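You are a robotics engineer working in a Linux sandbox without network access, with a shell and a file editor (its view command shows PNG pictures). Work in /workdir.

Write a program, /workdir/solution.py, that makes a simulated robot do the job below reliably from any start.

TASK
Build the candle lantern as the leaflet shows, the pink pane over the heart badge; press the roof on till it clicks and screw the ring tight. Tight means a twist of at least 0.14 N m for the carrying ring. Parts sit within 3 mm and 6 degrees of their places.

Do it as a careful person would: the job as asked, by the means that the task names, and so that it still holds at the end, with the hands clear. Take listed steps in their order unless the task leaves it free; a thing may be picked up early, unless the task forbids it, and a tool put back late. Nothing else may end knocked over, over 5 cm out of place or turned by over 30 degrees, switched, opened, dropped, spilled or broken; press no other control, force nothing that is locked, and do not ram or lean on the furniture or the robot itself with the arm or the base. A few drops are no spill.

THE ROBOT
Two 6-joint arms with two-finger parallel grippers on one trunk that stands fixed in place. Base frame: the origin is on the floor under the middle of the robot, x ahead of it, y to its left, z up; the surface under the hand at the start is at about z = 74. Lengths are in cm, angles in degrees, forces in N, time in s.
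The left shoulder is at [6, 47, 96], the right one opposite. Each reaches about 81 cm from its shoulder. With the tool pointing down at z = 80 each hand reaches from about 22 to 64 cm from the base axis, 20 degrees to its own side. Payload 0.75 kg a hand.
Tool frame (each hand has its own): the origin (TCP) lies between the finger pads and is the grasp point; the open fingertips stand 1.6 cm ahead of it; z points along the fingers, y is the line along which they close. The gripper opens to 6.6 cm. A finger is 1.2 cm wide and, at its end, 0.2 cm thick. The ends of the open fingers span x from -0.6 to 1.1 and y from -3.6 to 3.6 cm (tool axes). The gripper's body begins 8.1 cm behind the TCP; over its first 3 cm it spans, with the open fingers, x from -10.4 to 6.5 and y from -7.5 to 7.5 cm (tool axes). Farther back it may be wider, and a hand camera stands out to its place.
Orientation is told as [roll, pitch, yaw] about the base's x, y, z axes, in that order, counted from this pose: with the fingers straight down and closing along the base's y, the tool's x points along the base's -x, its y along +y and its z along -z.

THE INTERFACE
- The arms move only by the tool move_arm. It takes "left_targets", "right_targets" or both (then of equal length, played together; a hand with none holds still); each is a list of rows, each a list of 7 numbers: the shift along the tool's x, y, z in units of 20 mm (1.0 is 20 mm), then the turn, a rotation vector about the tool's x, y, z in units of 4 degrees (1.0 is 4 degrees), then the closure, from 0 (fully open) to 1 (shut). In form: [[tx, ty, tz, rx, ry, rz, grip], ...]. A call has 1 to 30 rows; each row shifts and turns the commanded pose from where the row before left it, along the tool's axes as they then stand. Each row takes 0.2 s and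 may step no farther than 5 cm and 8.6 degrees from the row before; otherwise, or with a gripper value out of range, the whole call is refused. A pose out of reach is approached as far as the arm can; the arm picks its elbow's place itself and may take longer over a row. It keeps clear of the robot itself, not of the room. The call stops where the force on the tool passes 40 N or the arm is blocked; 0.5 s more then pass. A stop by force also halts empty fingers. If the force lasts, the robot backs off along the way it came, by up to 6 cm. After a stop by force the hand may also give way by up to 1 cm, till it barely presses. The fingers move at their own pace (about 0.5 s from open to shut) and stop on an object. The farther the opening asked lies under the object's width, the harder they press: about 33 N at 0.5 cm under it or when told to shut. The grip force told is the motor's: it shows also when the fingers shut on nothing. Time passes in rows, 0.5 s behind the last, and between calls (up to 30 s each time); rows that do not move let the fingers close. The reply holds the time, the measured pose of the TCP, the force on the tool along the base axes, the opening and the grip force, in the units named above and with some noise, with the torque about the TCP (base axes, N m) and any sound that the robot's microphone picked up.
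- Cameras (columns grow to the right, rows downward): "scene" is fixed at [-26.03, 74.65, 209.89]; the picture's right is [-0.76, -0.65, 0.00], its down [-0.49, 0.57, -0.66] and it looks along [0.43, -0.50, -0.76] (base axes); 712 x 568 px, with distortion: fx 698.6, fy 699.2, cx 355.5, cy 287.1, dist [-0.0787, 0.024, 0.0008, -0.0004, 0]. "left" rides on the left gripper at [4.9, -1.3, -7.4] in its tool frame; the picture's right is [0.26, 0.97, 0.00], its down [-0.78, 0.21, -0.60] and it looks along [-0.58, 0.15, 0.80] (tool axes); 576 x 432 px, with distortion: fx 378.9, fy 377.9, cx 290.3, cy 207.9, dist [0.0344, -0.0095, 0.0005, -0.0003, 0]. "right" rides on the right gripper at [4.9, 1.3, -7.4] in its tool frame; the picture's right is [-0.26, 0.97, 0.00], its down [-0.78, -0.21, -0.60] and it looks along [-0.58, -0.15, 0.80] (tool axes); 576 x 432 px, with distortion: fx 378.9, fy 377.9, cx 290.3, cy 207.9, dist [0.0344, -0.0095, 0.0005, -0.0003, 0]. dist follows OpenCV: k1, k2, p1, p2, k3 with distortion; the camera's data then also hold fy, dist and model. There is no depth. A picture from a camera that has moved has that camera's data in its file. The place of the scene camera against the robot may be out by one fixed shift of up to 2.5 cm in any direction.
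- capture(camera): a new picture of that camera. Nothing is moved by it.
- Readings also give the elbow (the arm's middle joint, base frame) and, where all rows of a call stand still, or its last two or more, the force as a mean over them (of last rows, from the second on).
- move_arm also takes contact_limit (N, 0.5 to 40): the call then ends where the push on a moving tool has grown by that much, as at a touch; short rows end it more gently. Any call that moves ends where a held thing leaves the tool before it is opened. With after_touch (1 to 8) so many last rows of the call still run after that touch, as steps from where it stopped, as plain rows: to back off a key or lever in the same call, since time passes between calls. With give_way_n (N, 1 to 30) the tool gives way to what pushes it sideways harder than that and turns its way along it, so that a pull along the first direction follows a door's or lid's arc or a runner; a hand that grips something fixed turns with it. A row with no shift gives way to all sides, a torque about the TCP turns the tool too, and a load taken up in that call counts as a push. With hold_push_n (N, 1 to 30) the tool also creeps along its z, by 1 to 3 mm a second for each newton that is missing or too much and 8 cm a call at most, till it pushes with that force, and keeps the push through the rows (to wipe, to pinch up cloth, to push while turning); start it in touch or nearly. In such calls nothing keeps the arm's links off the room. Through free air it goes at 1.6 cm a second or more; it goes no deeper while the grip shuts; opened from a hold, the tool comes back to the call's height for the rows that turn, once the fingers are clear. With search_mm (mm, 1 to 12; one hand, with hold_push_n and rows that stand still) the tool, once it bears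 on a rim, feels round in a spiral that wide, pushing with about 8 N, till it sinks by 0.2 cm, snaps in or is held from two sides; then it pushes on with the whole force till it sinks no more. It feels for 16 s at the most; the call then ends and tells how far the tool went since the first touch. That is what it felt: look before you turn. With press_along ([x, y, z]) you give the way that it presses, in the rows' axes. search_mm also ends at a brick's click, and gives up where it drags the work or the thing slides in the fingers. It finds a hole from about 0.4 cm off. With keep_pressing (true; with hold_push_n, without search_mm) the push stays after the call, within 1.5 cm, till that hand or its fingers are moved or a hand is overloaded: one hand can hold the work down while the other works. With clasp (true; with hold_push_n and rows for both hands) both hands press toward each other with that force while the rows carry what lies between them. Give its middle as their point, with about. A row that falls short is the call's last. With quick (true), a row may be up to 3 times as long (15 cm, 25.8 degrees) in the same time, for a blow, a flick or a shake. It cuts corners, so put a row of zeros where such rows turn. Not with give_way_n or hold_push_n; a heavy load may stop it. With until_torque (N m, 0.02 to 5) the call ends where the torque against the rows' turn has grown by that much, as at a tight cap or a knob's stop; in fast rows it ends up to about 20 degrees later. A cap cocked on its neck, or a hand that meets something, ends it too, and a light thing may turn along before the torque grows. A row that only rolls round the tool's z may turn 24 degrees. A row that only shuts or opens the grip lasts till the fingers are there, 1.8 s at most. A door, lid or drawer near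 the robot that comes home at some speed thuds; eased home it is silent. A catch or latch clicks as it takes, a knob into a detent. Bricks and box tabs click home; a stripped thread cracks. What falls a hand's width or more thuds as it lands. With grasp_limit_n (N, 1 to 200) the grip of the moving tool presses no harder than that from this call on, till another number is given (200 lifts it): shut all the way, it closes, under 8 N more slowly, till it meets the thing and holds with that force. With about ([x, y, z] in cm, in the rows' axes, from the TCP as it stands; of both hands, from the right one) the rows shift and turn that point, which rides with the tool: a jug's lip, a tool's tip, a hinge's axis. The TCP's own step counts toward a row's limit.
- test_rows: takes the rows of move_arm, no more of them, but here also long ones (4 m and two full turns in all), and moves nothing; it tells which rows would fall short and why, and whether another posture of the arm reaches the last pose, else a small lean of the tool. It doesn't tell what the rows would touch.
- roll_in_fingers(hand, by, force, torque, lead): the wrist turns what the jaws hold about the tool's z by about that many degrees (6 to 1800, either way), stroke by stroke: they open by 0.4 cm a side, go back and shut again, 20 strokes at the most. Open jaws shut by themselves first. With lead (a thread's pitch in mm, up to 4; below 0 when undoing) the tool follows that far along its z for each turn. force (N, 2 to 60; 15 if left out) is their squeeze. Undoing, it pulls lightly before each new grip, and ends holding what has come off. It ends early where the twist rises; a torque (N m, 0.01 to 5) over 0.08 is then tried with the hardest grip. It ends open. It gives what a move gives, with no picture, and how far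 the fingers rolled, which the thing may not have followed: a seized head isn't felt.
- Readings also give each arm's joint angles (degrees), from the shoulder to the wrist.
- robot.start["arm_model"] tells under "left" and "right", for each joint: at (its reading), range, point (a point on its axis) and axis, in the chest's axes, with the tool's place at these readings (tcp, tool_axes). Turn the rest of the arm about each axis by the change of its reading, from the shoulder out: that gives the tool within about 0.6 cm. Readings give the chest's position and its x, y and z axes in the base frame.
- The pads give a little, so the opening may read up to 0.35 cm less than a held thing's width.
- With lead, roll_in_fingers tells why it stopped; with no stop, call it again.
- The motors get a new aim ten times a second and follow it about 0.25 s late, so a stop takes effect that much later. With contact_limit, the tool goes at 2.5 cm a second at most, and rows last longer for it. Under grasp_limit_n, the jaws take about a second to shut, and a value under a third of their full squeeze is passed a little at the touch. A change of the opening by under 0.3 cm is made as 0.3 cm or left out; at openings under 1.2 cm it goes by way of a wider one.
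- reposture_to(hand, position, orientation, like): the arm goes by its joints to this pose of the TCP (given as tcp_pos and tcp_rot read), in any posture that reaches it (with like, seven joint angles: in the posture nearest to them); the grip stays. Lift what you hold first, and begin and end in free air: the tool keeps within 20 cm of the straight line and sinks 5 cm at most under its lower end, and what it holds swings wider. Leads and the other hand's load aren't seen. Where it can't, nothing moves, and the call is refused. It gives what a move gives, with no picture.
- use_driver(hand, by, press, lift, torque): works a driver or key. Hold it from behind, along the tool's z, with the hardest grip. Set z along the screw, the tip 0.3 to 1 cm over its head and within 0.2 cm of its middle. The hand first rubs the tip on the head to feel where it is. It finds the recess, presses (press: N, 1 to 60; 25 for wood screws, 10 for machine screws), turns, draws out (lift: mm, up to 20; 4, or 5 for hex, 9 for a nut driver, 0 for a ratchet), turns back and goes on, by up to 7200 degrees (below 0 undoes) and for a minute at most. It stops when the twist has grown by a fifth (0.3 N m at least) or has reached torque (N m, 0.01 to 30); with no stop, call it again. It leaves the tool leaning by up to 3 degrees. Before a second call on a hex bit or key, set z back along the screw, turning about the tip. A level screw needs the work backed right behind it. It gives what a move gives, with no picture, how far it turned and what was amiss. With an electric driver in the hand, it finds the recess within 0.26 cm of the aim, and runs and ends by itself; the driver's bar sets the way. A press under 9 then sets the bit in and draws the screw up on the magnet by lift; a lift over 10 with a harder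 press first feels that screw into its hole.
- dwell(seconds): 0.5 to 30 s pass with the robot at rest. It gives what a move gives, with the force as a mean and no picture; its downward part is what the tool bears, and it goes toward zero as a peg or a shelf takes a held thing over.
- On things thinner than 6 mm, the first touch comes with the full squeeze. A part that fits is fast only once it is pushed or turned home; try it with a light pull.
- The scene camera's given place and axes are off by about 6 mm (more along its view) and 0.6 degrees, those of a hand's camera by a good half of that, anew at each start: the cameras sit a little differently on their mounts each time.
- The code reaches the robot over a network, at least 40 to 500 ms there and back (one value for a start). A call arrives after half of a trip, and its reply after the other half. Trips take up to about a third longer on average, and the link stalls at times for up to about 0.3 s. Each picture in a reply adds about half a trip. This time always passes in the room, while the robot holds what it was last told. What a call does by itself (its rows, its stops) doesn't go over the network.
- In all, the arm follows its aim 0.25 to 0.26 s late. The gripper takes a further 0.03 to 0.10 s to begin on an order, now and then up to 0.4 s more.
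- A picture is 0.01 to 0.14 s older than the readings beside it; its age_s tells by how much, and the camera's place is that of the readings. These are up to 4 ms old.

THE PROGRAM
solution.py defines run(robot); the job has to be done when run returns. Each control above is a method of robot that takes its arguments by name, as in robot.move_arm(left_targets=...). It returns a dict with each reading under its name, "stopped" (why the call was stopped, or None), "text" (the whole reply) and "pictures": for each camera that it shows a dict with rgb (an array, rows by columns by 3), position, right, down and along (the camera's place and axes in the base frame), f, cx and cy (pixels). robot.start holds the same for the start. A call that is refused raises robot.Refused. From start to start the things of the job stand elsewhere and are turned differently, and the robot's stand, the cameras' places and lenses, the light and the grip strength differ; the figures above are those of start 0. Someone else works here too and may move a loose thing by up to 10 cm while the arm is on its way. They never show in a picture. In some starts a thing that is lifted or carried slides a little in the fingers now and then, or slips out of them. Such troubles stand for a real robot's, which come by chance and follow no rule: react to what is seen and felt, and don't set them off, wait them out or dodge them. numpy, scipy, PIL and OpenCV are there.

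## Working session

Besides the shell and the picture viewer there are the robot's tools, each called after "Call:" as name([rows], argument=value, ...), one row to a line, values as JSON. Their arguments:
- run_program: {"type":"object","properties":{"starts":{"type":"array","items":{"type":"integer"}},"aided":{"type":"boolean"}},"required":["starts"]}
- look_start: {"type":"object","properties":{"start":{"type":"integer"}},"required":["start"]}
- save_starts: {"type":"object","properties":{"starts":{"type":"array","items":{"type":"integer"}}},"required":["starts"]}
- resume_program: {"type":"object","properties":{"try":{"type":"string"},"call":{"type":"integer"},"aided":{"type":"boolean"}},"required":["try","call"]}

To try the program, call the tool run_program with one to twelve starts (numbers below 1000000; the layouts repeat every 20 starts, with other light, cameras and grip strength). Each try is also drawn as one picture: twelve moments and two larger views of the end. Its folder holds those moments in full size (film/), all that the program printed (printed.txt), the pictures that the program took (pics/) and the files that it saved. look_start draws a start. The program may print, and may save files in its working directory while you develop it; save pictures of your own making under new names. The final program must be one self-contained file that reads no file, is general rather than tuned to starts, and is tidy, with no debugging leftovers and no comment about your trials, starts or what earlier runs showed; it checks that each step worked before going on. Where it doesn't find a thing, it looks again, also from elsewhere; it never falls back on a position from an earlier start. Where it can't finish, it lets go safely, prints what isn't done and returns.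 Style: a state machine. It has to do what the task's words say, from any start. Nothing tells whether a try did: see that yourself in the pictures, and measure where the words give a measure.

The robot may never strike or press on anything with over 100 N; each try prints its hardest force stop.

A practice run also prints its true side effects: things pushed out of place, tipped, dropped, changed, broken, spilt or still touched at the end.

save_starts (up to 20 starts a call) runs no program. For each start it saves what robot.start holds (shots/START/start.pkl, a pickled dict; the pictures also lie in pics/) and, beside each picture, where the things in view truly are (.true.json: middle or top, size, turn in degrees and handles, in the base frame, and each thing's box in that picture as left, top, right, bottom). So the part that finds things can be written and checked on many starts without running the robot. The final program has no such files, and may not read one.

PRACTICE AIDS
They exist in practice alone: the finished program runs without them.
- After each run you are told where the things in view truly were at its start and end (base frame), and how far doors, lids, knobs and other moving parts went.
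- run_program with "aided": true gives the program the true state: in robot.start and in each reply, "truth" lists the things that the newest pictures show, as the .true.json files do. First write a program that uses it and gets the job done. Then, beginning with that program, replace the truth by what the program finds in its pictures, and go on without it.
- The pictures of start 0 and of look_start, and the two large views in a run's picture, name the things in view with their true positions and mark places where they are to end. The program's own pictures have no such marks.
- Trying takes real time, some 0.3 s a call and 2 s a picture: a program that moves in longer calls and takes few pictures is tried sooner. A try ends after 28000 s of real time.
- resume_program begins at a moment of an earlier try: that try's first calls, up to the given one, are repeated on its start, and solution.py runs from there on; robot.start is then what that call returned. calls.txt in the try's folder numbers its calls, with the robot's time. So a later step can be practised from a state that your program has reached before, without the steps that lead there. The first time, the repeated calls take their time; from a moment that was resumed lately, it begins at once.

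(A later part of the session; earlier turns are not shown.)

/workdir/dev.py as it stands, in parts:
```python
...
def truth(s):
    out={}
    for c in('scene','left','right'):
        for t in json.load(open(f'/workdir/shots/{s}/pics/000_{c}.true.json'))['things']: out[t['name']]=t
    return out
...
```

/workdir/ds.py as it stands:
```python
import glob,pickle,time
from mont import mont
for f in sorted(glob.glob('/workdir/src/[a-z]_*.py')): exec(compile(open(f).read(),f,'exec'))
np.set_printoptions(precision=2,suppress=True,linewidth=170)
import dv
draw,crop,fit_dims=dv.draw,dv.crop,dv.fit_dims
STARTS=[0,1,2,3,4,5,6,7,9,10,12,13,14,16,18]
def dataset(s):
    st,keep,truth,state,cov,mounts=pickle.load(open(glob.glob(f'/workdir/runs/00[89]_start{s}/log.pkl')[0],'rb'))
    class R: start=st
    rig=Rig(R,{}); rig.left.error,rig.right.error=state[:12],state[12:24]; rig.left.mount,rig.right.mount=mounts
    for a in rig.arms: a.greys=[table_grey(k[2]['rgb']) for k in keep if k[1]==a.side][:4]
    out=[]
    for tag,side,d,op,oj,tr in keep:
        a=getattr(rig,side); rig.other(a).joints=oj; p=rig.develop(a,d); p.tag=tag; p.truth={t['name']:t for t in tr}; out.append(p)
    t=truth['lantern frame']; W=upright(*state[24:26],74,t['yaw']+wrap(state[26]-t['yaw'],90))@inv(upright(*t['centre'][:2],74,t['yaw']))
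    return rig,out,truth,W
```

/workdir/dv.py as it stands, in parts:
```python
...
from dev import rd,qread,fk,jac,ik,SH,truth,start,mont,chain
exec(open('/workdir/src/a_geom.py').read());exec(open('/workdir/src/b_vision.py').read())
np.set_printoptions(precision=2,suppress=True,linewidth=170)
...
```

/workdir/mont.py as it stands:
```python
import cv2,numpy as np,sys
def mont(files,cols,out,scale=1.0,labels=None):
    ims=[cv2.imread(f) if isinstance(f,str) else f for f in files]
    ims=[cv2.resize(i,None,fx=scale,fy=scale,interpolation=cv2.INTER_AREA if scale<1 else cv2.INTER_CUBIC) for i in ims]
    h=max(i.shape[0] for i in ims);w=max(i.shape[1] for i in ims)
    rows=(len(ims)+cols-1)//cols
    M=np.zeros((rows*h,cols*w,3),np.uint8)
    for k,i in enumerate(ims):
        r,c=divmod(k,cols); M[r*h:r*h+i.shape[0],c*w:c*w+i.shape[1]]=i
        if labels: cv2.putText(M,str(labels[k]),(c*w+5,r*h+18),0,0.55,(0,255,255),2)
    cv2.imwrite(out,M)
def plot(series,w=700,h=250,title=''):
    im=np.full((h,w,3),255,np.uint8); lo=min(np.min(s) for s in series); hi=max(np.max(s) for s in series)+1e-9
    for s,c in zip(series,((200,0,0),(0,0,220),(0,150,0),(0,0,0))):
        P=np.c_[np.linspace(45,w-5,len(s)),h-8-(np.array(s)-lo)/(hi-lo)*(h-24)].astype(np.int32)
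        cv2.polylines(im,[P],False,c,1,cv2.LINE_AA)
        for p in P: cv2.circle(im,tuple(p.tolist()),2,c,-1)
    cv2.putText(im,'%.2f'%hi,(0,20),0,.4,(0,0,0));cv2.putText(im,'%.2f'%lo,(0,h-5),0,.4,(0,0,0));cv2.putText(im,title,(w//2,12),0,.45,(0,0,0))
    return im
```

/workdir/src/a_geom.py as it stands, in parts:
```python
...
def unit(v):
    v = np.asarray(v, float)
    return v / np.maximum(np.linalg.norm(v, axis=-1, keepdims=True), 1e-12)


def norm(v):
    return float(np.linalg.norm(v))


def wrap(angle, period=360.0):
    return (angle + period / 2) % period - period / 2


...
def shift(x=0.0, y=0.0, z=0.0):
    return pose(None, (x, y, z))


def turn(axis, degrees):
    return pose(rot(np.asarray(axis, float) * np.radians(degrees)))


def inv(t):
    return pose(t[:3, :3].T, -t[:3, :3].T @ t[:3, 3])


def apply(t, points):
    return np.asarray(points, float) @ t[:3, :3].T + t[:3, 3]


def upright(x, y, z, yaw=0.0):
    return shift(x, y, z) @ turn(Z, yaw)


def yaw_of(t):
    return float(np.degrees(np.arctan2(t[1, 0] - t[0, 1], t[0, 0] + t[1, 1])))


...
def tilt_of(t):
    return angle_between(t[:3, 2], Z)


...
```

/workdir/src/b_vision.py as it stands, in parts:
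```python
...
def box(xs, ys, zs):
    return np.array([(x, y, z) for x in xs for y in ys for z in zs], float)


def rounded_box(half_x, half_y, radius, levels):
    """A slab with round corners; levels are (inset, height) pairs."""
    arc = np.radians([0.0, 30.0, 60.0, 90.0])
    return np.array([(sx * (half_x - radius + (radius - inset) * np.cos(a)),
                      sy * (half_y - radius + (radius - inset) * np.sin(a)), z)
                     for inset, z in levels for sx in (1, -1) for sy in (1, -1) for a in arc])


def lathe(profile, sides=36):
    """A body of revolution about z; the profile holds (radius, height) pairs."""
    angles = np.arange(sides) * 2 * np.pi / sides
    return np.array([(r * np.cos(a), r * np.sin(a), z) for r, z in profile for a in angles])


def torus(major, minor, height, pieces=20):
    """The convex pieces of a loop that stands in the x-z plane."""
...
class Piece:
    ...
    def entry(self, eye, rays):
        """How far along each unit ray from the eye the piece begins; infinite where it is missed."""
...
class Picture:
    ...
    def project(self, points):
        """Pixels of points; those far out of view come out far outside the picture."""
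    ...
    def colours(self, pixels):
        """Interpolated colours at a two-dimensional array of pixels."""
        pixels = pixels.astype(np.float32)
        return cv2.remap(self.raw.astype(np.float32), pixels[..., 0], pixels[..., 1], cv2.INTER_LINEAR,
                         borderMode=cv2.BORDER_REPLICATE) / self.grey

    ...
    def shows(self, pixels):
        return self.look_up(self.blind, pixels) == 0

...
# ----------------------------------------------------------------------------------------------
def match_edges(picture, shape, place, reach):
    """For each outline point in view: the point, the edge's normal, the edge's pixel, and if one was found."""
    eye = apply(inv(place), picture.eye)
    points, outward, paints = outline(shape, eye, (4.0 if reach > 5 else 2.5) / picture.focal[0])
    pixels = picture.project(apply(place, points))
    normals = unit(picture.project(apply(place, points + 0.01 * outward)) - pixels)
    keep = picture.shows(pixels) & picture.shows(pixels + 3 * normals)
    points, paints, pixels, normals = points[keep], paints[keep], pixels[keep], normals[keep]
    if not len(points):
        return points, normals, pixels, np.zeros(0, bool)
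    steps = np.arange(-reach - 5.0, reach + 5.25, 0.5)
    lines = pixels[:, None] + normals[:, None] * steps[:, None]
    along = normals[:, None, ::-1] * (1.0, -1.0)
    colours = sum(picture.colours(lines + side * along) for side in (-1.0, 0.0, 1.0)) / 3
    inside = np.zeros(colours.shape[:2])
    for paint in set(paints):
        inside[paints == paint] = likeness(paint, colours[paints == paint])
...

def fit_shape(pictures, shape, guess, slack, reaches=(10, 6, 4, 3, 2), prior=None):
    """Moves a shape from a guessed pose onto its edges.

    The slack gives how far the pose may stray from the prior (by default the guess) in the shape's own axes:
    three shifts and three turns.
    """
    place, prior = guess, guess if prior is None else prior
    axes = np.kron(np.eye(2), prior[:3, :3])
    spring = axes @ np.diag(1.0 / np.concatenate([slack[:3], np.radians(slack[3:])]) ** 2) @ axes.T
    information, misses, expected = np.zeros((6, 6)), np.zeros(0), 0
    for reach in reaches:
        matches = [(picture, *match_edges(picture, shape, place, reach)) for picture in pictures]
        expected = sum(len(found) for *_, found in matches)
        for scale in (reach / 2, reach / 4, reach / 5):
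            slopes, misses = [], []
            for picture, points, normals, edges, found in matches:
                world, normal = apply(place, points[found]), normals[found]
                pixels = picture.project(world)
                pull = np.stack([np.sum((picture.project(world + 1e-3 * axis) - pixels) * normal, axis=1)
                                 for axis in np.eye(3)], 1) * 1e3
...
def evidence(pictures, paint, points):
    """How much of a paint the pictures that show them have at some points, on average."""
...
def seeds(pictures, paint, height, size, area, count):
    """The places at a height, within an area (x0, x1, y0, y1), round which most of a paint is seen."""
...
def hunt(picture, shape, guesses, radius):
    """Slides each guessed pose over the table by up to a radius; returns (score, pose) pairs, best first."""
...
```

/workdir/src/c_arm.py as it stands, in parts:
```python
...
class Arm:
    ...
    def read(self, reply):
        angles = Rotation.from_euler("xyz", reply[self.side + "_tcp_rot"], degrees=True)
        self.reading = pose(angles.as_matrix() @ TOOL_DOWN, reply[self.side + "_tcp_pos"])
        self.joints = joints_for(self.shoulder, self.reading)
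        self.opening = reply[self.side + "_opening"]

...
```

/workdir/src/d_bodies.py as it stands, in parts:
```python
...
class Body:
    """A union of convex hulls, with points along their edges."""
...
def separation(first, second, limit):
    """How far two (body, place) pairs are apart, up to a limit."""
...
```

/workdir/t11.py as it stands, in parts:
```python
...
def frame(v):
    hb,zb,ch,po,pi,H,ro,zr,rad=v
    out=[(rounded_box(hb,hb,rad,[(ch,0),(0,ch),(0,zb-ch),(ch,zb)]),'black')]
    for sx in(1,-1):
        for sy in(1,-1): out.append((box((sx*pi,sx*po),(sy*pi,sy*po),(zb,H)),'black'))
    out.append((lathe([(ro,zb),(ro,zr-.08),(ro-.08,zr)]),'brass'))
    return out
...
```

View /workdir/v/a.png

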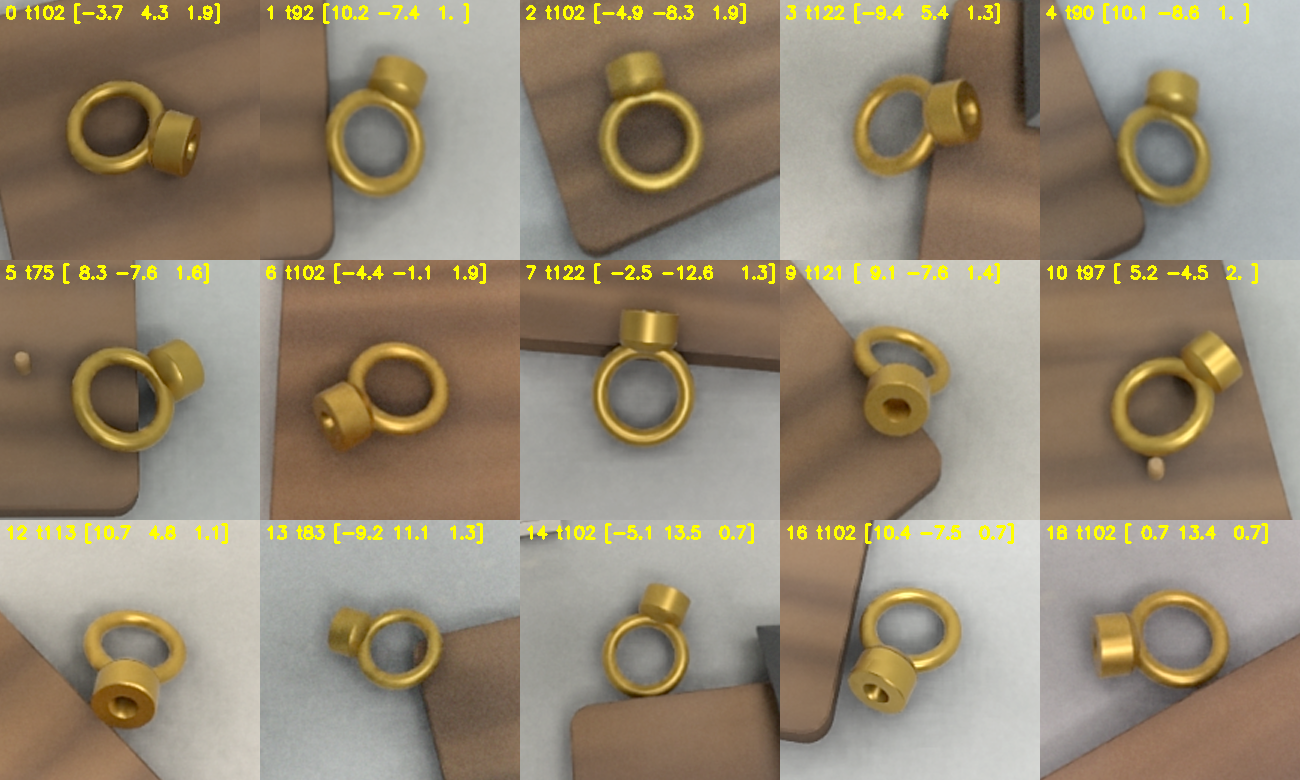

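```bash
cd /workdir && python - <<'E'
import re
s=open('src/b_vision.py').read()
s=s.replace('''def match_edges(picture, shape, place, reach):
    """For each outline point in view: the point, the edge's normal, the edge's pixel, and if one was found."""''','''def hidden(points, eye, scenery):
    """Which points lie behind something of the scenery, a list of (shape, place) pairs."""
    out = np.zeros(len(points), bool)
    for shape, place in scenery:
        local, at = apply(inv(place), points), apply(inv(place), eye)
        rays, depth = unit(local - at), np.linalg.norm(local - at, axis=1)
        for piece in shape:
            out |= piece.entry(at, rays) < depth - 0.05
    return out


def match_edges(picture, shape, place, reach, scenery=()):
    """For each outline point in view: the point, the edge's normal, the edge's pixel, and if one was found."""''')
s=s.replace('''    keep = picture.shows(pixels) & picture.shows(pixels + 3 * normals)
''','''    keep = picture.shows(pixels) & picture.shows(pixels + 3 * normals)
    keep[keep] = ~hidden(apply(place, points[keep]), picture.eye, scenery)
''')
s=s.replace("reaches=(10, 6, 4, 3, 2), prior=None):","reaches=(10, 6, 4, 3, 2), prior=None, scenery=()):")
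s=s.replace("match_edges(picture, shape, place, reach)) for picture","match_edges(picture, shape, place, reach, scenery)) for picture")
open('src/b_vision.py','w').write(s)
E
cat > src/e_things.py <<'E'


# ----------------------------------------------------------------------------------------------
# The things of the job. Each has its origin in the middle of its foot
# ----------------------------------------------------------------------------------------------
TABLE, BOARD = 74.0, 1.2
POST_IN, POST_OUT, POST_TOP, FLOOR_TOP, GROOVE = 3.318, 4.494, 11.8, 1.8, 4.05
PANE_HALF, PANE_HEIGHT = 3.65, 10.0
CANDLE_RADIUS, CANDLE_HEIGHT = 1.9, 5.75
KNOB_TOP, STUD_TOP = 5.5, 6.3
LOOP_MIDDLE, LOOP_OUTER = 2.85, 1.9
CORNERS = [(1, 1), (-1, 1), (-1, -1), (1, -1)]
PANES = ["pink pane", "yellow pane", "blue pane", "green pane"]  # anticlockwise from the heart badge
WORK_AREA = (16.0, 70.0, -52.0, 50.0)


class Thing:
    """A thing's looks and bulk, the ways it may rest, and where it is as far as that is known."""

    def __init__(self, name, shape, hulls, stances=(), slack=(2, 2, 1, 4, 4, 20), support=0.5):
        self.name, self.shape, self.body = name, shape, Body(hulls)
        self.stances, self.slack, self.support = stances, np.array(slack, float), support
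        self.place = None

    @property
    def middle(self):
        return apply(self.place, self.body.middle)


def stances(heights, yaws, tilt=0.0):
    return [upright(0, 0, TABLE + height, yaw) @ turn(X, tilt) for height in heights for yaw in yaws]


def make_frame():
    posts = [box((x * POST_IN, x * POST_OUT), (y * POST_IN, y * POST_OUT), (FLOOR_TOP, POST_TOP)) for x, y in CORNERS]
    shape = [Piece(rounded_box(5, 5, 0.34, [(0.33, 0), (0, 0.33), (0, 1.51), (0.33, 1.84)]), "black"),
             Piece(lathe([(2.24, FLOOR_TOP), (2.24, 2.52), (2.16, 2.6)]), "brass")]
    hulls = [box((-5, 5), (-5, 5), (0, FLOOR_TOP)), lathe([(2.3, FLOOR_TOP), (2.3, 2.6)], 8)]
    return Thing("frame", shape + [Piece(post, "black") for post in posts], hulls + posts,
                 stances([0], range(0, 90, 15)))


def make_roof():
    skirt = box((-4.8, 4.8), (-4.8, 4.8), (0, 0.75))
    slopes = np.concatenate([box((-5.3, 5.3), (-5.3, 5.3), (0.75, 0.95)), box((-1.45, 1.45), (-1.45, 1.45), (3.2,))])
    knob, stud = [(1.5, 3.2), (1.5, 5.1), (1.12, KNOB_TOP)], [(0.25, KNOB_TOP), (0.25, STUD_TOP)]
    shape = [Piece(slopes, "black"), Piece(skirt, "black"), Piece(lathe(knob), "black"), Piece(lathe(stud, 12), "pale")]
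    return Thing("roof", shape, [skirt, slopes, lathe(knob, 12), lathe(stud, 6)],
                 stances([0.8], range(0, 90, 15)), (2, 2, 1.5, 10, 10, 20), 0.6)


def make_ring():
    collar = [(0.97, 0), (1.02, 0.05), (1.02, 1.05), (0.65, 1.35)]
    shape = [Piece(corners, "brass") for corners in [lathe(collar)] + torus(1.6, 0.3, LOOP_MIDDLE)]
    return Thing("ring", shape, [lathe(collar, 12)] + torus(1.6, 0.3, LOOP_MIDDLE, 10),
                 stances([1.7], range(0, 360, 20), 102) + stances([BOARD], range(0, 180, 30)),
                 (1.5, 1.5, 1.5, 20, 20, 20), 0.55)


def make_candle():
    radius, height = CANDLE_RADIUS, CANDLE_HEIGHT
    profile = [(radius - 0.13, 0), (radius, 0.13), (radius, height - 0.13), (radius - 0.13, height)]
    return Thing("candle", [Piece(lathe(profile), "cream")], [lathe(profile[1:3], 12), lathe(profile[::3], 12)],
                 stances([0.6], [0]) + stances([radius + 0.4], range(0, 180, 15), 90), (2, 2, 2, 15, 15, 5), 0.55)


def make_pane(name):
    slab = box((-PANE_HALF, PANE_HALF), (-0.15, 0.15), (0, PANE_HEIGHT))
    return Thing(name, [Piece(slab, name.split()[0])], [slab], stances([1.3], range(0, 180, 15)))


def make_board(name, half_x, half_y, fittings):
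    top = rounded_box(half_x, half_y, 0.8, [(0, 0), (0, BOARD)])
    return Thing(name, [Piece(top, "wood")] + [Piece(corners, None) for corners in fittings], [top] + fittings,
                 stances([0], range(0, 180, 10)), (3, 3, 0.1, 0.3, 0.3, 20), 0.4)


def make_things():
    holders = [box((-4.4, 4.4), (y - 0.8, y + 0.8), (BOARD, 3.0)) for y in (-7.5, -2.5, 2.5, 7.5)]
    pegs = [lathe([(0.3, BOARD), (0.3, 2.1)], 6) + (3.4 * side, -6.2 * side, 0) for side in (1, -1)]
    tent = np.concatenate([box((-21.5, 21.5), (-0.5, 19.3), (0,)), box((-21.5, 21.5), (14.4, 15.4), (27,))])
    things = [make_frame(), make_roof(), make_ring(), make_candle(), *map(make_pane, PANES),
              make_board("pane board", 7.0, 10.4, holders), make_board("roof board", 8.4, 11.2, pegs),
              Thing("leaflet", [Piece(tent, None)], [tent])]
    return {thing.name: thing for thing in things}


# ----------------------------------------------------------------------------------------------
# Finding the things in pictures
# ----------------------------------------------------------------------------------------------
LEAFLET_PRINTS = {"pink": [(-1.1, 18.3), (7.0, 4.9)], "yellow": [(9.8, 18.5), (10.0, 5.0)], "blue": [(16.7, 19.5)],
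                  "green": [(-17.7, 7.7)], "black": [(14.0, 6.0), (18.2, 6.0)]}


def find_leaflet(pictures):
    """The leaflet's place, from the coloured drawings on its sloping face."""
    best = np.array([60.0, 0.0, -90.0])
    for span, count in (((16, 28, 30), (21, 36, 21)), ((2, 2, 4), (9, 9, 9))):
        axes = [np.linspace(-half, half, number) for half, number in zip(span, count)]
        trials = best + np.stack(np.meshgrid(*axes), -1).reshape(-1, 3)
        cos, sin, score = np.cos(np.radians(trials[:, 2])), np.sin(np.radians(trials[:, 2])), 0.0
        for paint, spots in LEAFLET_PRINTS.items():
            for x, z in np.reshape(np.array(spots)[:, None] + [(0, 0), (0.6, 0.8), (-0.6, -0.8)], (-1, 2)):
                y = 0.5625 * z
                score += np.sqrt(evidence(pictures, paint, np.column_stack([
                    trials[:, 0] + cos * x - sin * y, trials[:, 1] + sin * x + cos * y, 0 * cos + TABLE + z])))
        best = trials[np.argmax(score)]
    return upright(best[0], best[1], TABLE, best[2]) if score.max() > 6.0 else None


def find_table_edge(pictures):
    """How near to the robot the table's top reaches."""
    xs = np.arange(40.0, 10.0, -0.25)
    points = np.stack(np.meshgrid(xs, np.arange(-24.0, 24.0, 1.0), [TABLE], indexing="ij"), -1)[:, :, 0]
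    top = (evidence(pictures, "pale", points) + evidence(pictures, "wood", points)).mean(1)
    return xs[np.argmax(np.cumsum(top - 0.35))]


def scenery_for(thing, things):
    return [(other.shape, other.place) for other in things.values() if other is not thing and other.place is not None]


def crowded(thing, place, things):
    """Whether the thing at a place would reach well into another one."""
    return any(separation((thing.body, place), (other.body, other.place), 0.0) < -0.7
               for other in things.values() if other is not thing and other.place is not None)


def refit(thing, pictures, things, guess, reaches=(10, 6, 4, 3, 2), slack=None):
    """The thing's fit near a guessed place, or None if the pictures do not bear it out."""
    fit = fit_shape(pictures, thing.shape, guess, thing.slack if slack is None else np.array(slack, float), reaches,
                    scenery=scenery_for(thing, things))
    return fit if fit.support > thing.support and fit.matched > 30 else None


def find(thing, pictures, things, area=WORK_AREA):
    """The best fit of a thing anywhere in an area, or None."""
    paint, scenery, fits = thing.shape[0].paint, scenery_for(thing, things), []
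    core = thing.shape[0].middle if thing.name != "ring" else thing.body.middle
    height = np.median([apply(stance, core)[2] for stance in thing.stances])
    size = 2 * float(np.median(thing.body.half))
    for seed in seeds(pictures, paint, height, size, area, 5):
        around = seed + 0.3 * size * np.array([(0, 0, 0), X, -X, Y, -Y])
        rated = [(evidence([picture], paint, around).mean() / norm(picture.eye - seed), picture)
                 for picture in pictures if picture.shows(picture.project(around)).all()]
        views = [picture for _, picture in sorted(rated, key=lambda pair: -pair[0])[:4]]
        guesses = [shift(*(seed - apply(stance, core))[:2]) @ stance for stance in thing.stances]
        for picture in views[:2]:
            for score, guess in hunt(picture, thing.shape, guesses, 1.0 + 0.3 * size)[:2]:
                if score > 0.12:
                    fit = fit_shape(views, thing.shape, guess, thing.slack, (10, 6, 4, 3), scenery=scenery)
                    if fit.support > thing.support and fit.matched > 30 and not crowded(thing, fit.place, things):
                        fits.append(fit)
        if fits and max(fit.support for fit in fits) > 0.8:
            break
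    return max(fits, key=lambda fit: fit.support * fit.matched ** 0.2, default=None)
E
cat > p1.py <<'E'
from ds import *
import sys
NM={'frame':'lantern frame','roof':'lantern roof','ring':'carrying ring','candle':'cream lantern candle','leaflet':'lantern leaflet'}
for s in STARTS[int(sys.argv[1])::2]:
    rig,P,T,W=dataset(s); th=make_things()
    T={}
    for p in P[::-1]: T.update(p.truth)
    ps=[p for p in P if p.tag in('survey','frame')]
    t0=time.time(); L=th['leaflet'].place=find_leaflet(ps); t=T['lantern leaflet']
    o='%2d edge %.1f leaf %s'%(s,find_table_edge(ps),None if L is None else '%.1f/%.0f'%(norm((apply(L,(0,9.65,0))-apply(W,t['centre']))[:2]),wrap(yaw_of(L)-t['yaw'])))
    for n in['frame','pane board','roof board','roof',*PANES,'candle','ring']:
        f=find(th[n],ps,th); t=T[NM.get(n,n)]
        if f: th[n].place=f.place; o+=' %s %.1f/%.2f'%(n[:4],norm(th[n].middle-apply(W,t['centre'])),f.support)
        else: o+=' %s NONE'%n[:4]
    print(o,'%.0fs'%(time.time()-t0),flush=True)
E
export OMP_NUM_THREADS=1 OPENBLAS_NUM_THREADS=1; (python p1.py 0 > o0.txt 2>&1 & python p1.py 1 > o1.txt 2>&1; wait); cat o0.txt o1.txt
```

```text
 0 edge 20.2 leaf 0.2/0 fram 0.1/0.79 pane 0.1/0.72 roof 0.2/0.84 roof 0.3/0.76 pink NONE yell NONE blue NONE gree NONE cand 0.3/0.77 ring 0.4/0.77 9s
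 2 edge 18.2 leaf 0.3/-1 fram 0.0/0.84 pane 0.1/0.87 roof 0.2/0.80 roof 0.4/0.81 pink NONE yell 0.5/0.78 blue NONE gree NONE cand 0.2/0.93 ring 0.1/0.70 7s
 4 edge 25.0 leaf 0.4/-1 fram 0.0/0.86 pane 0.3/0.79 roof 0.2/0.72 roof 0.7/0.66 pink 0.2/0.99 yell NONE blue 0.1/0.99 gree 0.2/0.96 cand 0.3/0.97 ring NONE 8s
 6 edge 24.5 leaf 0.4/-2 fram 0.0/0.92 pane 0.3/0.79 roof 0.2/0.78 roof 0.1/0.83 pink 0.2/0.98 yell 0.3/0.85 blue 0.3/1.00 gree 0.3/0.99 cand 0.3/0.89 ring 0.2/0.69 8s
 9 edge 29.5 leaf 0.3/-2 fram 0.0/0.87 pane 0.2/0.79 roof 0.4/0.91 roof 0.4/0.63 pink 0.3/0.94 yell NONE blue 0.3/0.99 gree 0.3/0.99 cand 0.3/0.93 ring NONE 7s
12 edge 18.0 leaf 0.3/0 fram 0.0/0.87 pane 0.0/0.79 roof 0.3/0.79 roof 1.2/0.65 pink NONE yell 0.4/0.74 blue NONE gree NONE cand 0.3/0.91 ring NONE 8s
14 edge 19.5 leaf 0.6/-2 fram 0.0/0.84 pane 0.3/0.81 roof 0.2/0.74 roof 0.2/0.72 pink 0.3/0.98 yell 0.4/0.79 blue 0.3/1.00 gree 0.4/0.99 cand 0.2/0.94 ring 0.3/0.69 10s
18 edge 19.8 leaf 0.1/-2 fram 0.0/0.90 pane 0.2/0.77 roof 0.2/0.86 roof 0.3/0.84 pink NONE yell 0.3/0.75 blue 0.1/0.97 gree 0.2/0.86 cand 0.2/0.97 ring 0.4/0.74 10s
 1 edge 24.2 leaf 0.4/-1 fram 0.0/0.91 pane 0.3/0.84 roof 0.1/0.78 roof 0.2/0.79 pink 0.2/0.87 yell 0.4/0.96 blue 0.3/0.97 gree NONE cand 0.1/0.89 ring NONE 9s
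 3 edge 24.5 leaf 0.7/-1 fram 0.0/0.91 pane 0.1/0.79 roof 0.1/0.77 roof 0.2/0.91 pink 0.1/0.93 yell 0.1/0.79 blue 0.1/0.98 gree 0.2/0.99 cand 0.1/0.91 ring 0.2/0.80 6s
 5 edge 24.5 leaf 0.3/-1 fram 0.0/0.89 pane 0.4/0.85 roof 0.1/0.77 roof 0.0/0.86 pink NONE yell 0.5/0.69 blue 0.3/1.00 gree NONE cand 0.1/0.96 ring 0.3/0.77 7s
 7 edge 24.8 leaf 0.1/0 fram 0.1/0.84 pane 0.1/0.74 roof 0.3/0.67 roof NONE pink 0.3/0.89 yell 0.4/0.65 blue 0.3/0.93 gree 0.3/0.73 cand 0.2/0.74 ring 0.2/0.57 8s
10 edge 24.8 leaf 0.4/-1 fram 0.0/0.89 pane 0.2/0.83 roof 0.2/0.78 roof 0.2/0.85 pink 0.1/0.99 yell 0.2/0.77 blue 0.1/0.89 gree NONE cand 0.2/0.85 ring 0.3/0.77 6s
13 edge 20.0 leaf 0.1/-2 fram 0.0/0.90 pane 0.3/0.79 roof 0.1/0.73 roof 0.2/0.77 pink 0.3/0.97 yell 0.3/0.75 blue 0.2/0.97 gree 0.3/0.97 cand 0.1/0.94 ring 0.4/0.70 8s
16 edge 24.8 leaf 0.1/-2 fram 0.0/0.88 pane 0.1/0.78 roof 0.3/0.78 roof 0.2/0.87 pink NONE yell 0.1/0.97 blue 0.2/0.86 gree NONE cand 0.1/0.90 ring 0.3/0.55 8s
```

```bash
cd /workdir && python - <<'E'
s=open('src/e_things.py').read()
s=s.replace("0.0) < -0.7","0.0) < -1.0")
s=s.replace('''def find(thing, pictures, things, area=WORK_AREA):
    """The best fit of a thing anywhere in an area, or None."""''','''def find(thing, pictures, things, area=WORK_AREA, leniency=1.0):
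    """The best fit of a thing anywhere in an area, or None."""''')
s=s.replace('''                    if fit.support > thing.support and fit.matched > 30 and not crowded(thing, fit.place, things):
''','''                    if (fit.support > thing.support * leniency and fit.matched > 30
                            and not crowded(thing, fit.place, things)):
''')
open('src/e_things.py','w').write(s)
E
sed -i 's/f=find(th\[n\],ps,th)/f=find(th[n],ps,th,leniency=.65)/' p1.py
export OMP_NUM_THREADS=1 OPENBLAS_NUM_THREADS=1; (python p1.py 0 > o0.txt 2>&1 & python p1.py 1 > o1.txt 2>&1; wait); cat o0.txt o1.txt | cut -c1-3,70-
```

```text
 0 f 0.3/0.76 pink 0.2/0.79 yell 0.1/0.94 blue 0.1/0.91 gree 0.1/0.99 cand 0.3/0.77 ring 0.4/0.77 15s
 2 of 0.4/0.81 pink 0.2/0.99 yell 0.5/0.78 blue 0.2/1.00 gree 0.2/1.00 cand 0.2/0.93 ring 28.2/0.79 9s
 4 of 0.7/0.66 pink 0.2/0.99 yell 0.1/0.91 blue 0.1/0.99 gree 0.2/0.98 cand 0.3/0.97 ring 38.1/0.68 10s
 6 of 0.1/0.83 pink 0.2/0.98 yell 0.3/0.85 blue 0.3/1.00 gree 0.3/0.99 cand 0.3/0.89 ring 0.2/0.69 9s
 9 of 21.7/0.68 pink 0.3/0.94 yell 0.2/0.85 blue 0.3/0.99 gree 0.3/0.99 cand 0.3/0.93 ring NONE 9s
12 f 23.5/0.65 pink 0.1/0.99 yell 0.4/0.74 blue 0.1/0.99 gree 0.0/0.99 cand 0.3/0.91 ring NONE 12s
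14 of 0.2/0.72 pink 0.3/0.98 yell 0.4/0.79 blue 0.3/1.00 gree 0.4/0.99 cand 0.2/0.94 ring 0.3/0.69 10s
18 of 0.3/0.84 pink 0.1/0.87 yell 0.3/0.75 blue 0.1/1.00 gree 0.2/0.87 cand 0.2/0.97 ring 0.4/0.74 8s
 1 of 0.2/0.79 pink 0.2/0.87 yell 0.4/0.96 blue 0.3/0.97 gree 0.5/0.99 cand 0.1/0.89 ring 31.8/0.70 11s
 3 of 0.2/0.91 pink 0.1/0.93 yell 0.1/0.79 blue 0.1/0.98 gree 0.2/0.99 cand 0.1/0.91 ring 0.2/0.80 8s
 5 of 0.0/0.86 pink 0.3/0.99 yell 0.5/0.69 blue 0.3/1.00 gree 0.4/0.98 cand 0.1/0.96 ring 34.4/0.83 9s
 7 f 19.5/0.55 pink 0.3/0.89 yell 0.4/0.65 blue 0.3/0.93 gree 0.3/0.73 cand 0.2/0.74 ring 0.2/0.57 9s
10 of 0.2/0.85 pink 0.1/0.99 yell 0.2/0.77 blue 0.1/0.89 gree 0.1/0.99 cand 0.2/0.85 ring 0.3/0.77 8s
13 of 0.2/0.77 pink 0.3/0.97 yell 0.3/0.75 blue 0.2/0.97 gree 0.3/0.97 cand 0.1/0.94 ring 0.4/0.70 10s
16 of 0.2/0.87 pink 0.1/0.86 yell 0.1/0.97 blue 0.2/1.00 gree 0.1/1.00 cand 0.1/0.90 ring 0.3/0.55 11s
```

```bash
cd /workdir && cat > p2.py <<'E'
from ds import *
import sys
ims=[]
for s in (2,4,9,12,1,5):
    rig,P,T,W=dataset(s); th=make_things()
    ps=[p for p in P if p.tag in('survey','frame')]
    th['leaflet'].place=find_leaflet(ps)
    for n in['frame','pane board','roof board','roof',*PANES,'candle','ring']:
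        f=find(th[n],ps,th,leniency=.65 if n=='ring' else 1)
        if f: th[n].place=f.place
    c=apply(W,T['carrying ring']['centre'])
    print(s,f and (th['ring'].middle-th['frame'].place[:3,3],f.matched),[ '%.0f:%.2f'%(norm(p.eye-c),evidence([p],'brass',c+np.array([(0,0,0),X,-X,Y,-Y])).mean()) for p in ps if p.shows(p.project(c))],[x[:2].round() for x in seeds(ps,'brass',75.3,3.8,WORK_AREA,5)],c)
E
python p2.py
```

```text
2 (array([0.74, 0.25, 1.03]), 77) ['65:0.30', '47:0.21', '50:0.37', '49:0.32', '46:0.19', '44:0.34'] [array([26., 30.]), array([ 30., -29.]), array([ 64., -27.]), array([34., -1.]), array([66.,  2.])] [ 29.42 -28.41  75.9 ]
4 (array([ 1.1 , -0.1 ,  0.74]), 67) ['69:0.39', '49:0.21', '59:0.23'] [array([44., 21.]), array([ 34., -34.]), array([ 22., -47.]), array([49.,  0.]), array([ 69., -14.])] [ 32.93 -34.09  75.  ]
9 None ['74:0.26', '52:0.42', '57:0.32'] [array([40., 21.]), array([ 42., -37.]), array([54., -3.]), array([33., 38.]), array([ 28., -50.])] [ 42.17 -36.5   75.4 ]
12 None ['76:0.38', '63:0.38'] [array([ 44., -38.]), array([ 66., -29.]), array([33., 25.]), array([38., 42.]), array([35.,  2.])] [ 44.88 -37.73  75.1 ]
1 (array([1.14, 0.16, 1.23]), 107) ['59:0.24', '70:0.38', '50:0.17', '53:0.00'] [array([42., 24.]), array([ 21., -47.]), array([ 35., -33.]), array([50., -6.]), array([ 69., -16.])] [ 34.62 -33.18  75.  ]
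5 (array([1.24, 0.07, 1.1 ]), 126) ['67:0.48', '48:0.25', '53:0.64'] [array([ 36., -30.]), array([30., 31.]), array([27., 37.]), array([56., -2.]), array([ 19., -47.])] [ 35.34 -29.73  75.6 ]
```

```bash
cd /workdir && cat build.py && python - <<'E'
s=open('src/e_things.py').read()
s=s.replace('''    """Whether the thing at a place would reach well into another one."""
    return any(separation((thing.body, place), (other.body, other.place), 0.0) < -1.0
               for other in things.values() if other is not thing and other.place is not None)
''','''    """Whether the thing at a place would stand in the frame or reach well into anything else."""
    for other in things.values():
        if other is not thing and other.place is not None:
            if other.name == "frame" and norm((apply(place, thing.body.middle) - other.middle)[:2]) < 5.0:
                return True
            if separation((thing.body, place), (other.body, other.place), 0.0) < -1.0:
                return True
    return False
''')
s=s.replace('''        self.place = None

    @property''','''        self.place, self.in_frame = None, None  # the latter is its pose in the frame's axes once it is fitted

    @property''')
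s+='''

def find_badge(frame, pictures, things):
    """By how many degrees the frame's axes have to be turned for the heart badge to be on their -y side."""
    scenery = [(thing.shape, thing.place) for thing in things.values() if thing.place is not None]
    scores = []
    for quarter in range(4):
        side = frame.place @ turn(Z, 90 * quarter)
        spot, beside = (apply(side, box(xs, (-5.2,), (0.7, 1.1))) for xs in ((-0.3, 0, 0.3), (-2.2, 2.2)))
        score = 0.0
        for picture in pictures:
            if unit(picture.eye - spot[0]) @ side[:3, 1] < -0.1 and not hidden(spot, picture.eye, scenery).any():
                score += max(evidence([picture], paint, spot).mean() - evidence([picture], paint, beside).max()
                             for paint in ("pink", "red"))
        scores.append(score)
    best, second = np.sort(scores)[:-3:-1]
    return 90.0 * np.argmax(scores) if best > 0.25 + 2 * max(second, 0.0) else None


def wick_contrast(candle, pictures):
    """How plainly the pictures show a wick on the candle's top, less that on its foot."""
    total = 0.0
    for picture in pictures:
        for sign, face in ((1, CANDLE_HEIGHT), (-1, 0.0)):
            end = candle.place @ shift(z=face)
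            if sign * unit(picture.eye - end[:3, 3]) @ end[:3, 2] > 0.25:
                pixels = picture.project(apply(end, np.stack(np.meshgrid(*[np.linspace(-0.8, 0.8, 25)] * 2, [0.0]),
                                                             -1)[:, :, 0]))
                if picture.shows(pixels).all():
                    bright = cv2.GaussianBlur(picture.colours(pixels).mean(-1), (0, 0), 0.7)
                    total += sign * np.abs(bright / cv2.medianBlur(bright, 5) - 1).max()
    return total
'''
open('src/e_things.py','w').write(s)
E
cat > p2.py <<'E'
from ds import *
for s in STARTS:
    rig,P,T,W=dataset(s); th=make_things()
    ps=[p for p in P if p.tag in('survey','frame')]
    t=T['lantern frame']; th['frame'].place=W@upright(*t['centre'][:2],74,t['yaw']+90)
    o='%d badge %s %s'%(s,find_badge(th['frame'],ps,th),find_badge(th['frame'],ps[:6],th))
    ps=[p for p in P if 'candle' in p.tag]; t=T['cream lantern candle']; c=apply(W,t['centre'])
    f=find(th['candle'],ps,th,(c[0]-6,c[0]+6,c[1]-6,c[1]+6))
    if f:
        th['candle'].place=f.place; o+=' candle sup %.2f tilt %.0f/%d wick '%(f.support,tilt_of(f.place),t['tilt'])+' '.join('%.3f'%wick_contrast(th['candle'],[p]) for p in ps)
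    for n,k in(('roof','lantern roof'),('ring','carrying ring')):
        ps=[p for p in P if p.tag==k]; t=ps[-1].truth[k]; c=apply(W,t['centre'])
        f=find(th[n],ps,th,(c[0]-6,c[0]+6,c[1]-6,c[1]+6))
        if f: th[n].place=f.place; o+=' | %s %.2f tilt %.0f/%d err %.2f'%(n,f.support,tilt_of(f.place),t['tilt'],norm(th[n].middle-c))
    print(o)
E
python p2.py
```

```text
import sys,glob
parts=sorted(glob.glob('/workdir/src/[a-z]_*.py'))
extra=sys.argv[1:]
open('/workdir/solution.py','w').write(''.join(open(p).read() for p in parts+extra))
0 badge 270.0 None candle sup 0.98 tilt 0/0 wick 0.269 0.315 | roof 0.81 tilt 11/11 err 0.06 | ring 0.66 tilt 106/102 err 0.12
1 badge 270.0 None candle sup 0.72 tilt 0/0 wick 0.119 0.162 | roof 0.85 tilt 1/0 err 0.28 | ring 0.57 tilt 85/92 err 0.17
2 badge None None candle sup 0.96 tilt 92/90 wick 0.000 -0.027 | roof 0.79 tilt 8/8 err 0.27
3 badge None None candle sup 0.86 tilt 0/0 wick 0.157 0.170 | roof 0.89 tilt 0/0 err 0.29 | ring 0.61 tilt 126/122 err 0.32
4 badge 270.0 270.0 candle sup 0.83 tilt 0/0 wick 0.164 0.192 | roof 0.81 tilt 7/7 err 0.14
5 badge 270.0 270.0 candle sup 0.88 tilt 0/0 wick 0.162 0.249 | roof 0.88 tilt 0/0 err 0.16
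6 badge None None candle sup 0.96 tilt 89/90 wick 0.000 0.146 | roof 0.82 tilt 8/8 err 0.14 | ring 0.64 tilt 101/102 err 0.11
7 badge 270.0 270.0 candle sup 0.64 tilt 0/0 wick 0.225 0.204 | roof 0.89 tilt 4/0 err 0.57 | ring 0.57 tilt 120/122 err 0.53
9 badge 270.0 270.0 candle sup 0.71 tilt 89/90 wick 0.000 0.000 | roof 0.84 tilt 1/0 err 0.45 | ring 0.59 tilt 118/121 err 0.85
10 badge 270.0 270.0 candle sup 0.99 tilt 90/90 wick 0.000 -0.143 | roof 0.85 tilt 0/0 err 0.29 | ring 0.64 tilt 99/97 err 0.19
12 badge 270.0 None candle sup 0.83 tilt 1/0 wick 0.163 0.241 | roof 0.90 tilt 0/0 err 0.17 | ring 0.67 tilt 114/113 err 0.36
13 badge None None candle sup 0.75 tilt 1/0 wick 0.229 0.228 | roof 0.73 tilt 13/12 err 0.13 | ring 0.63 tilt 80/83 err 0.34
14 badge 270.0 270.0 candle sup 0.95 tilt 90/90 wick 0.000 0.023 | roof 0.86 tilt 7/7 err 0.25 | ring 0.59 tilt 102/102 err 0.27
16 badge 270.0 270.0 candle sup 0.86 tilt 90/90 wick 0.000 -0.012 | roof 0.87 tilt 0/0 err 0.46 | ring 0.71 tilt 103/102 err 0.43
18 badge 270.0 None candle sup 0.66 tilt 89/90 wick 0.000 0.058 | roof 0.96 tilt 1/1 err 0.37
```

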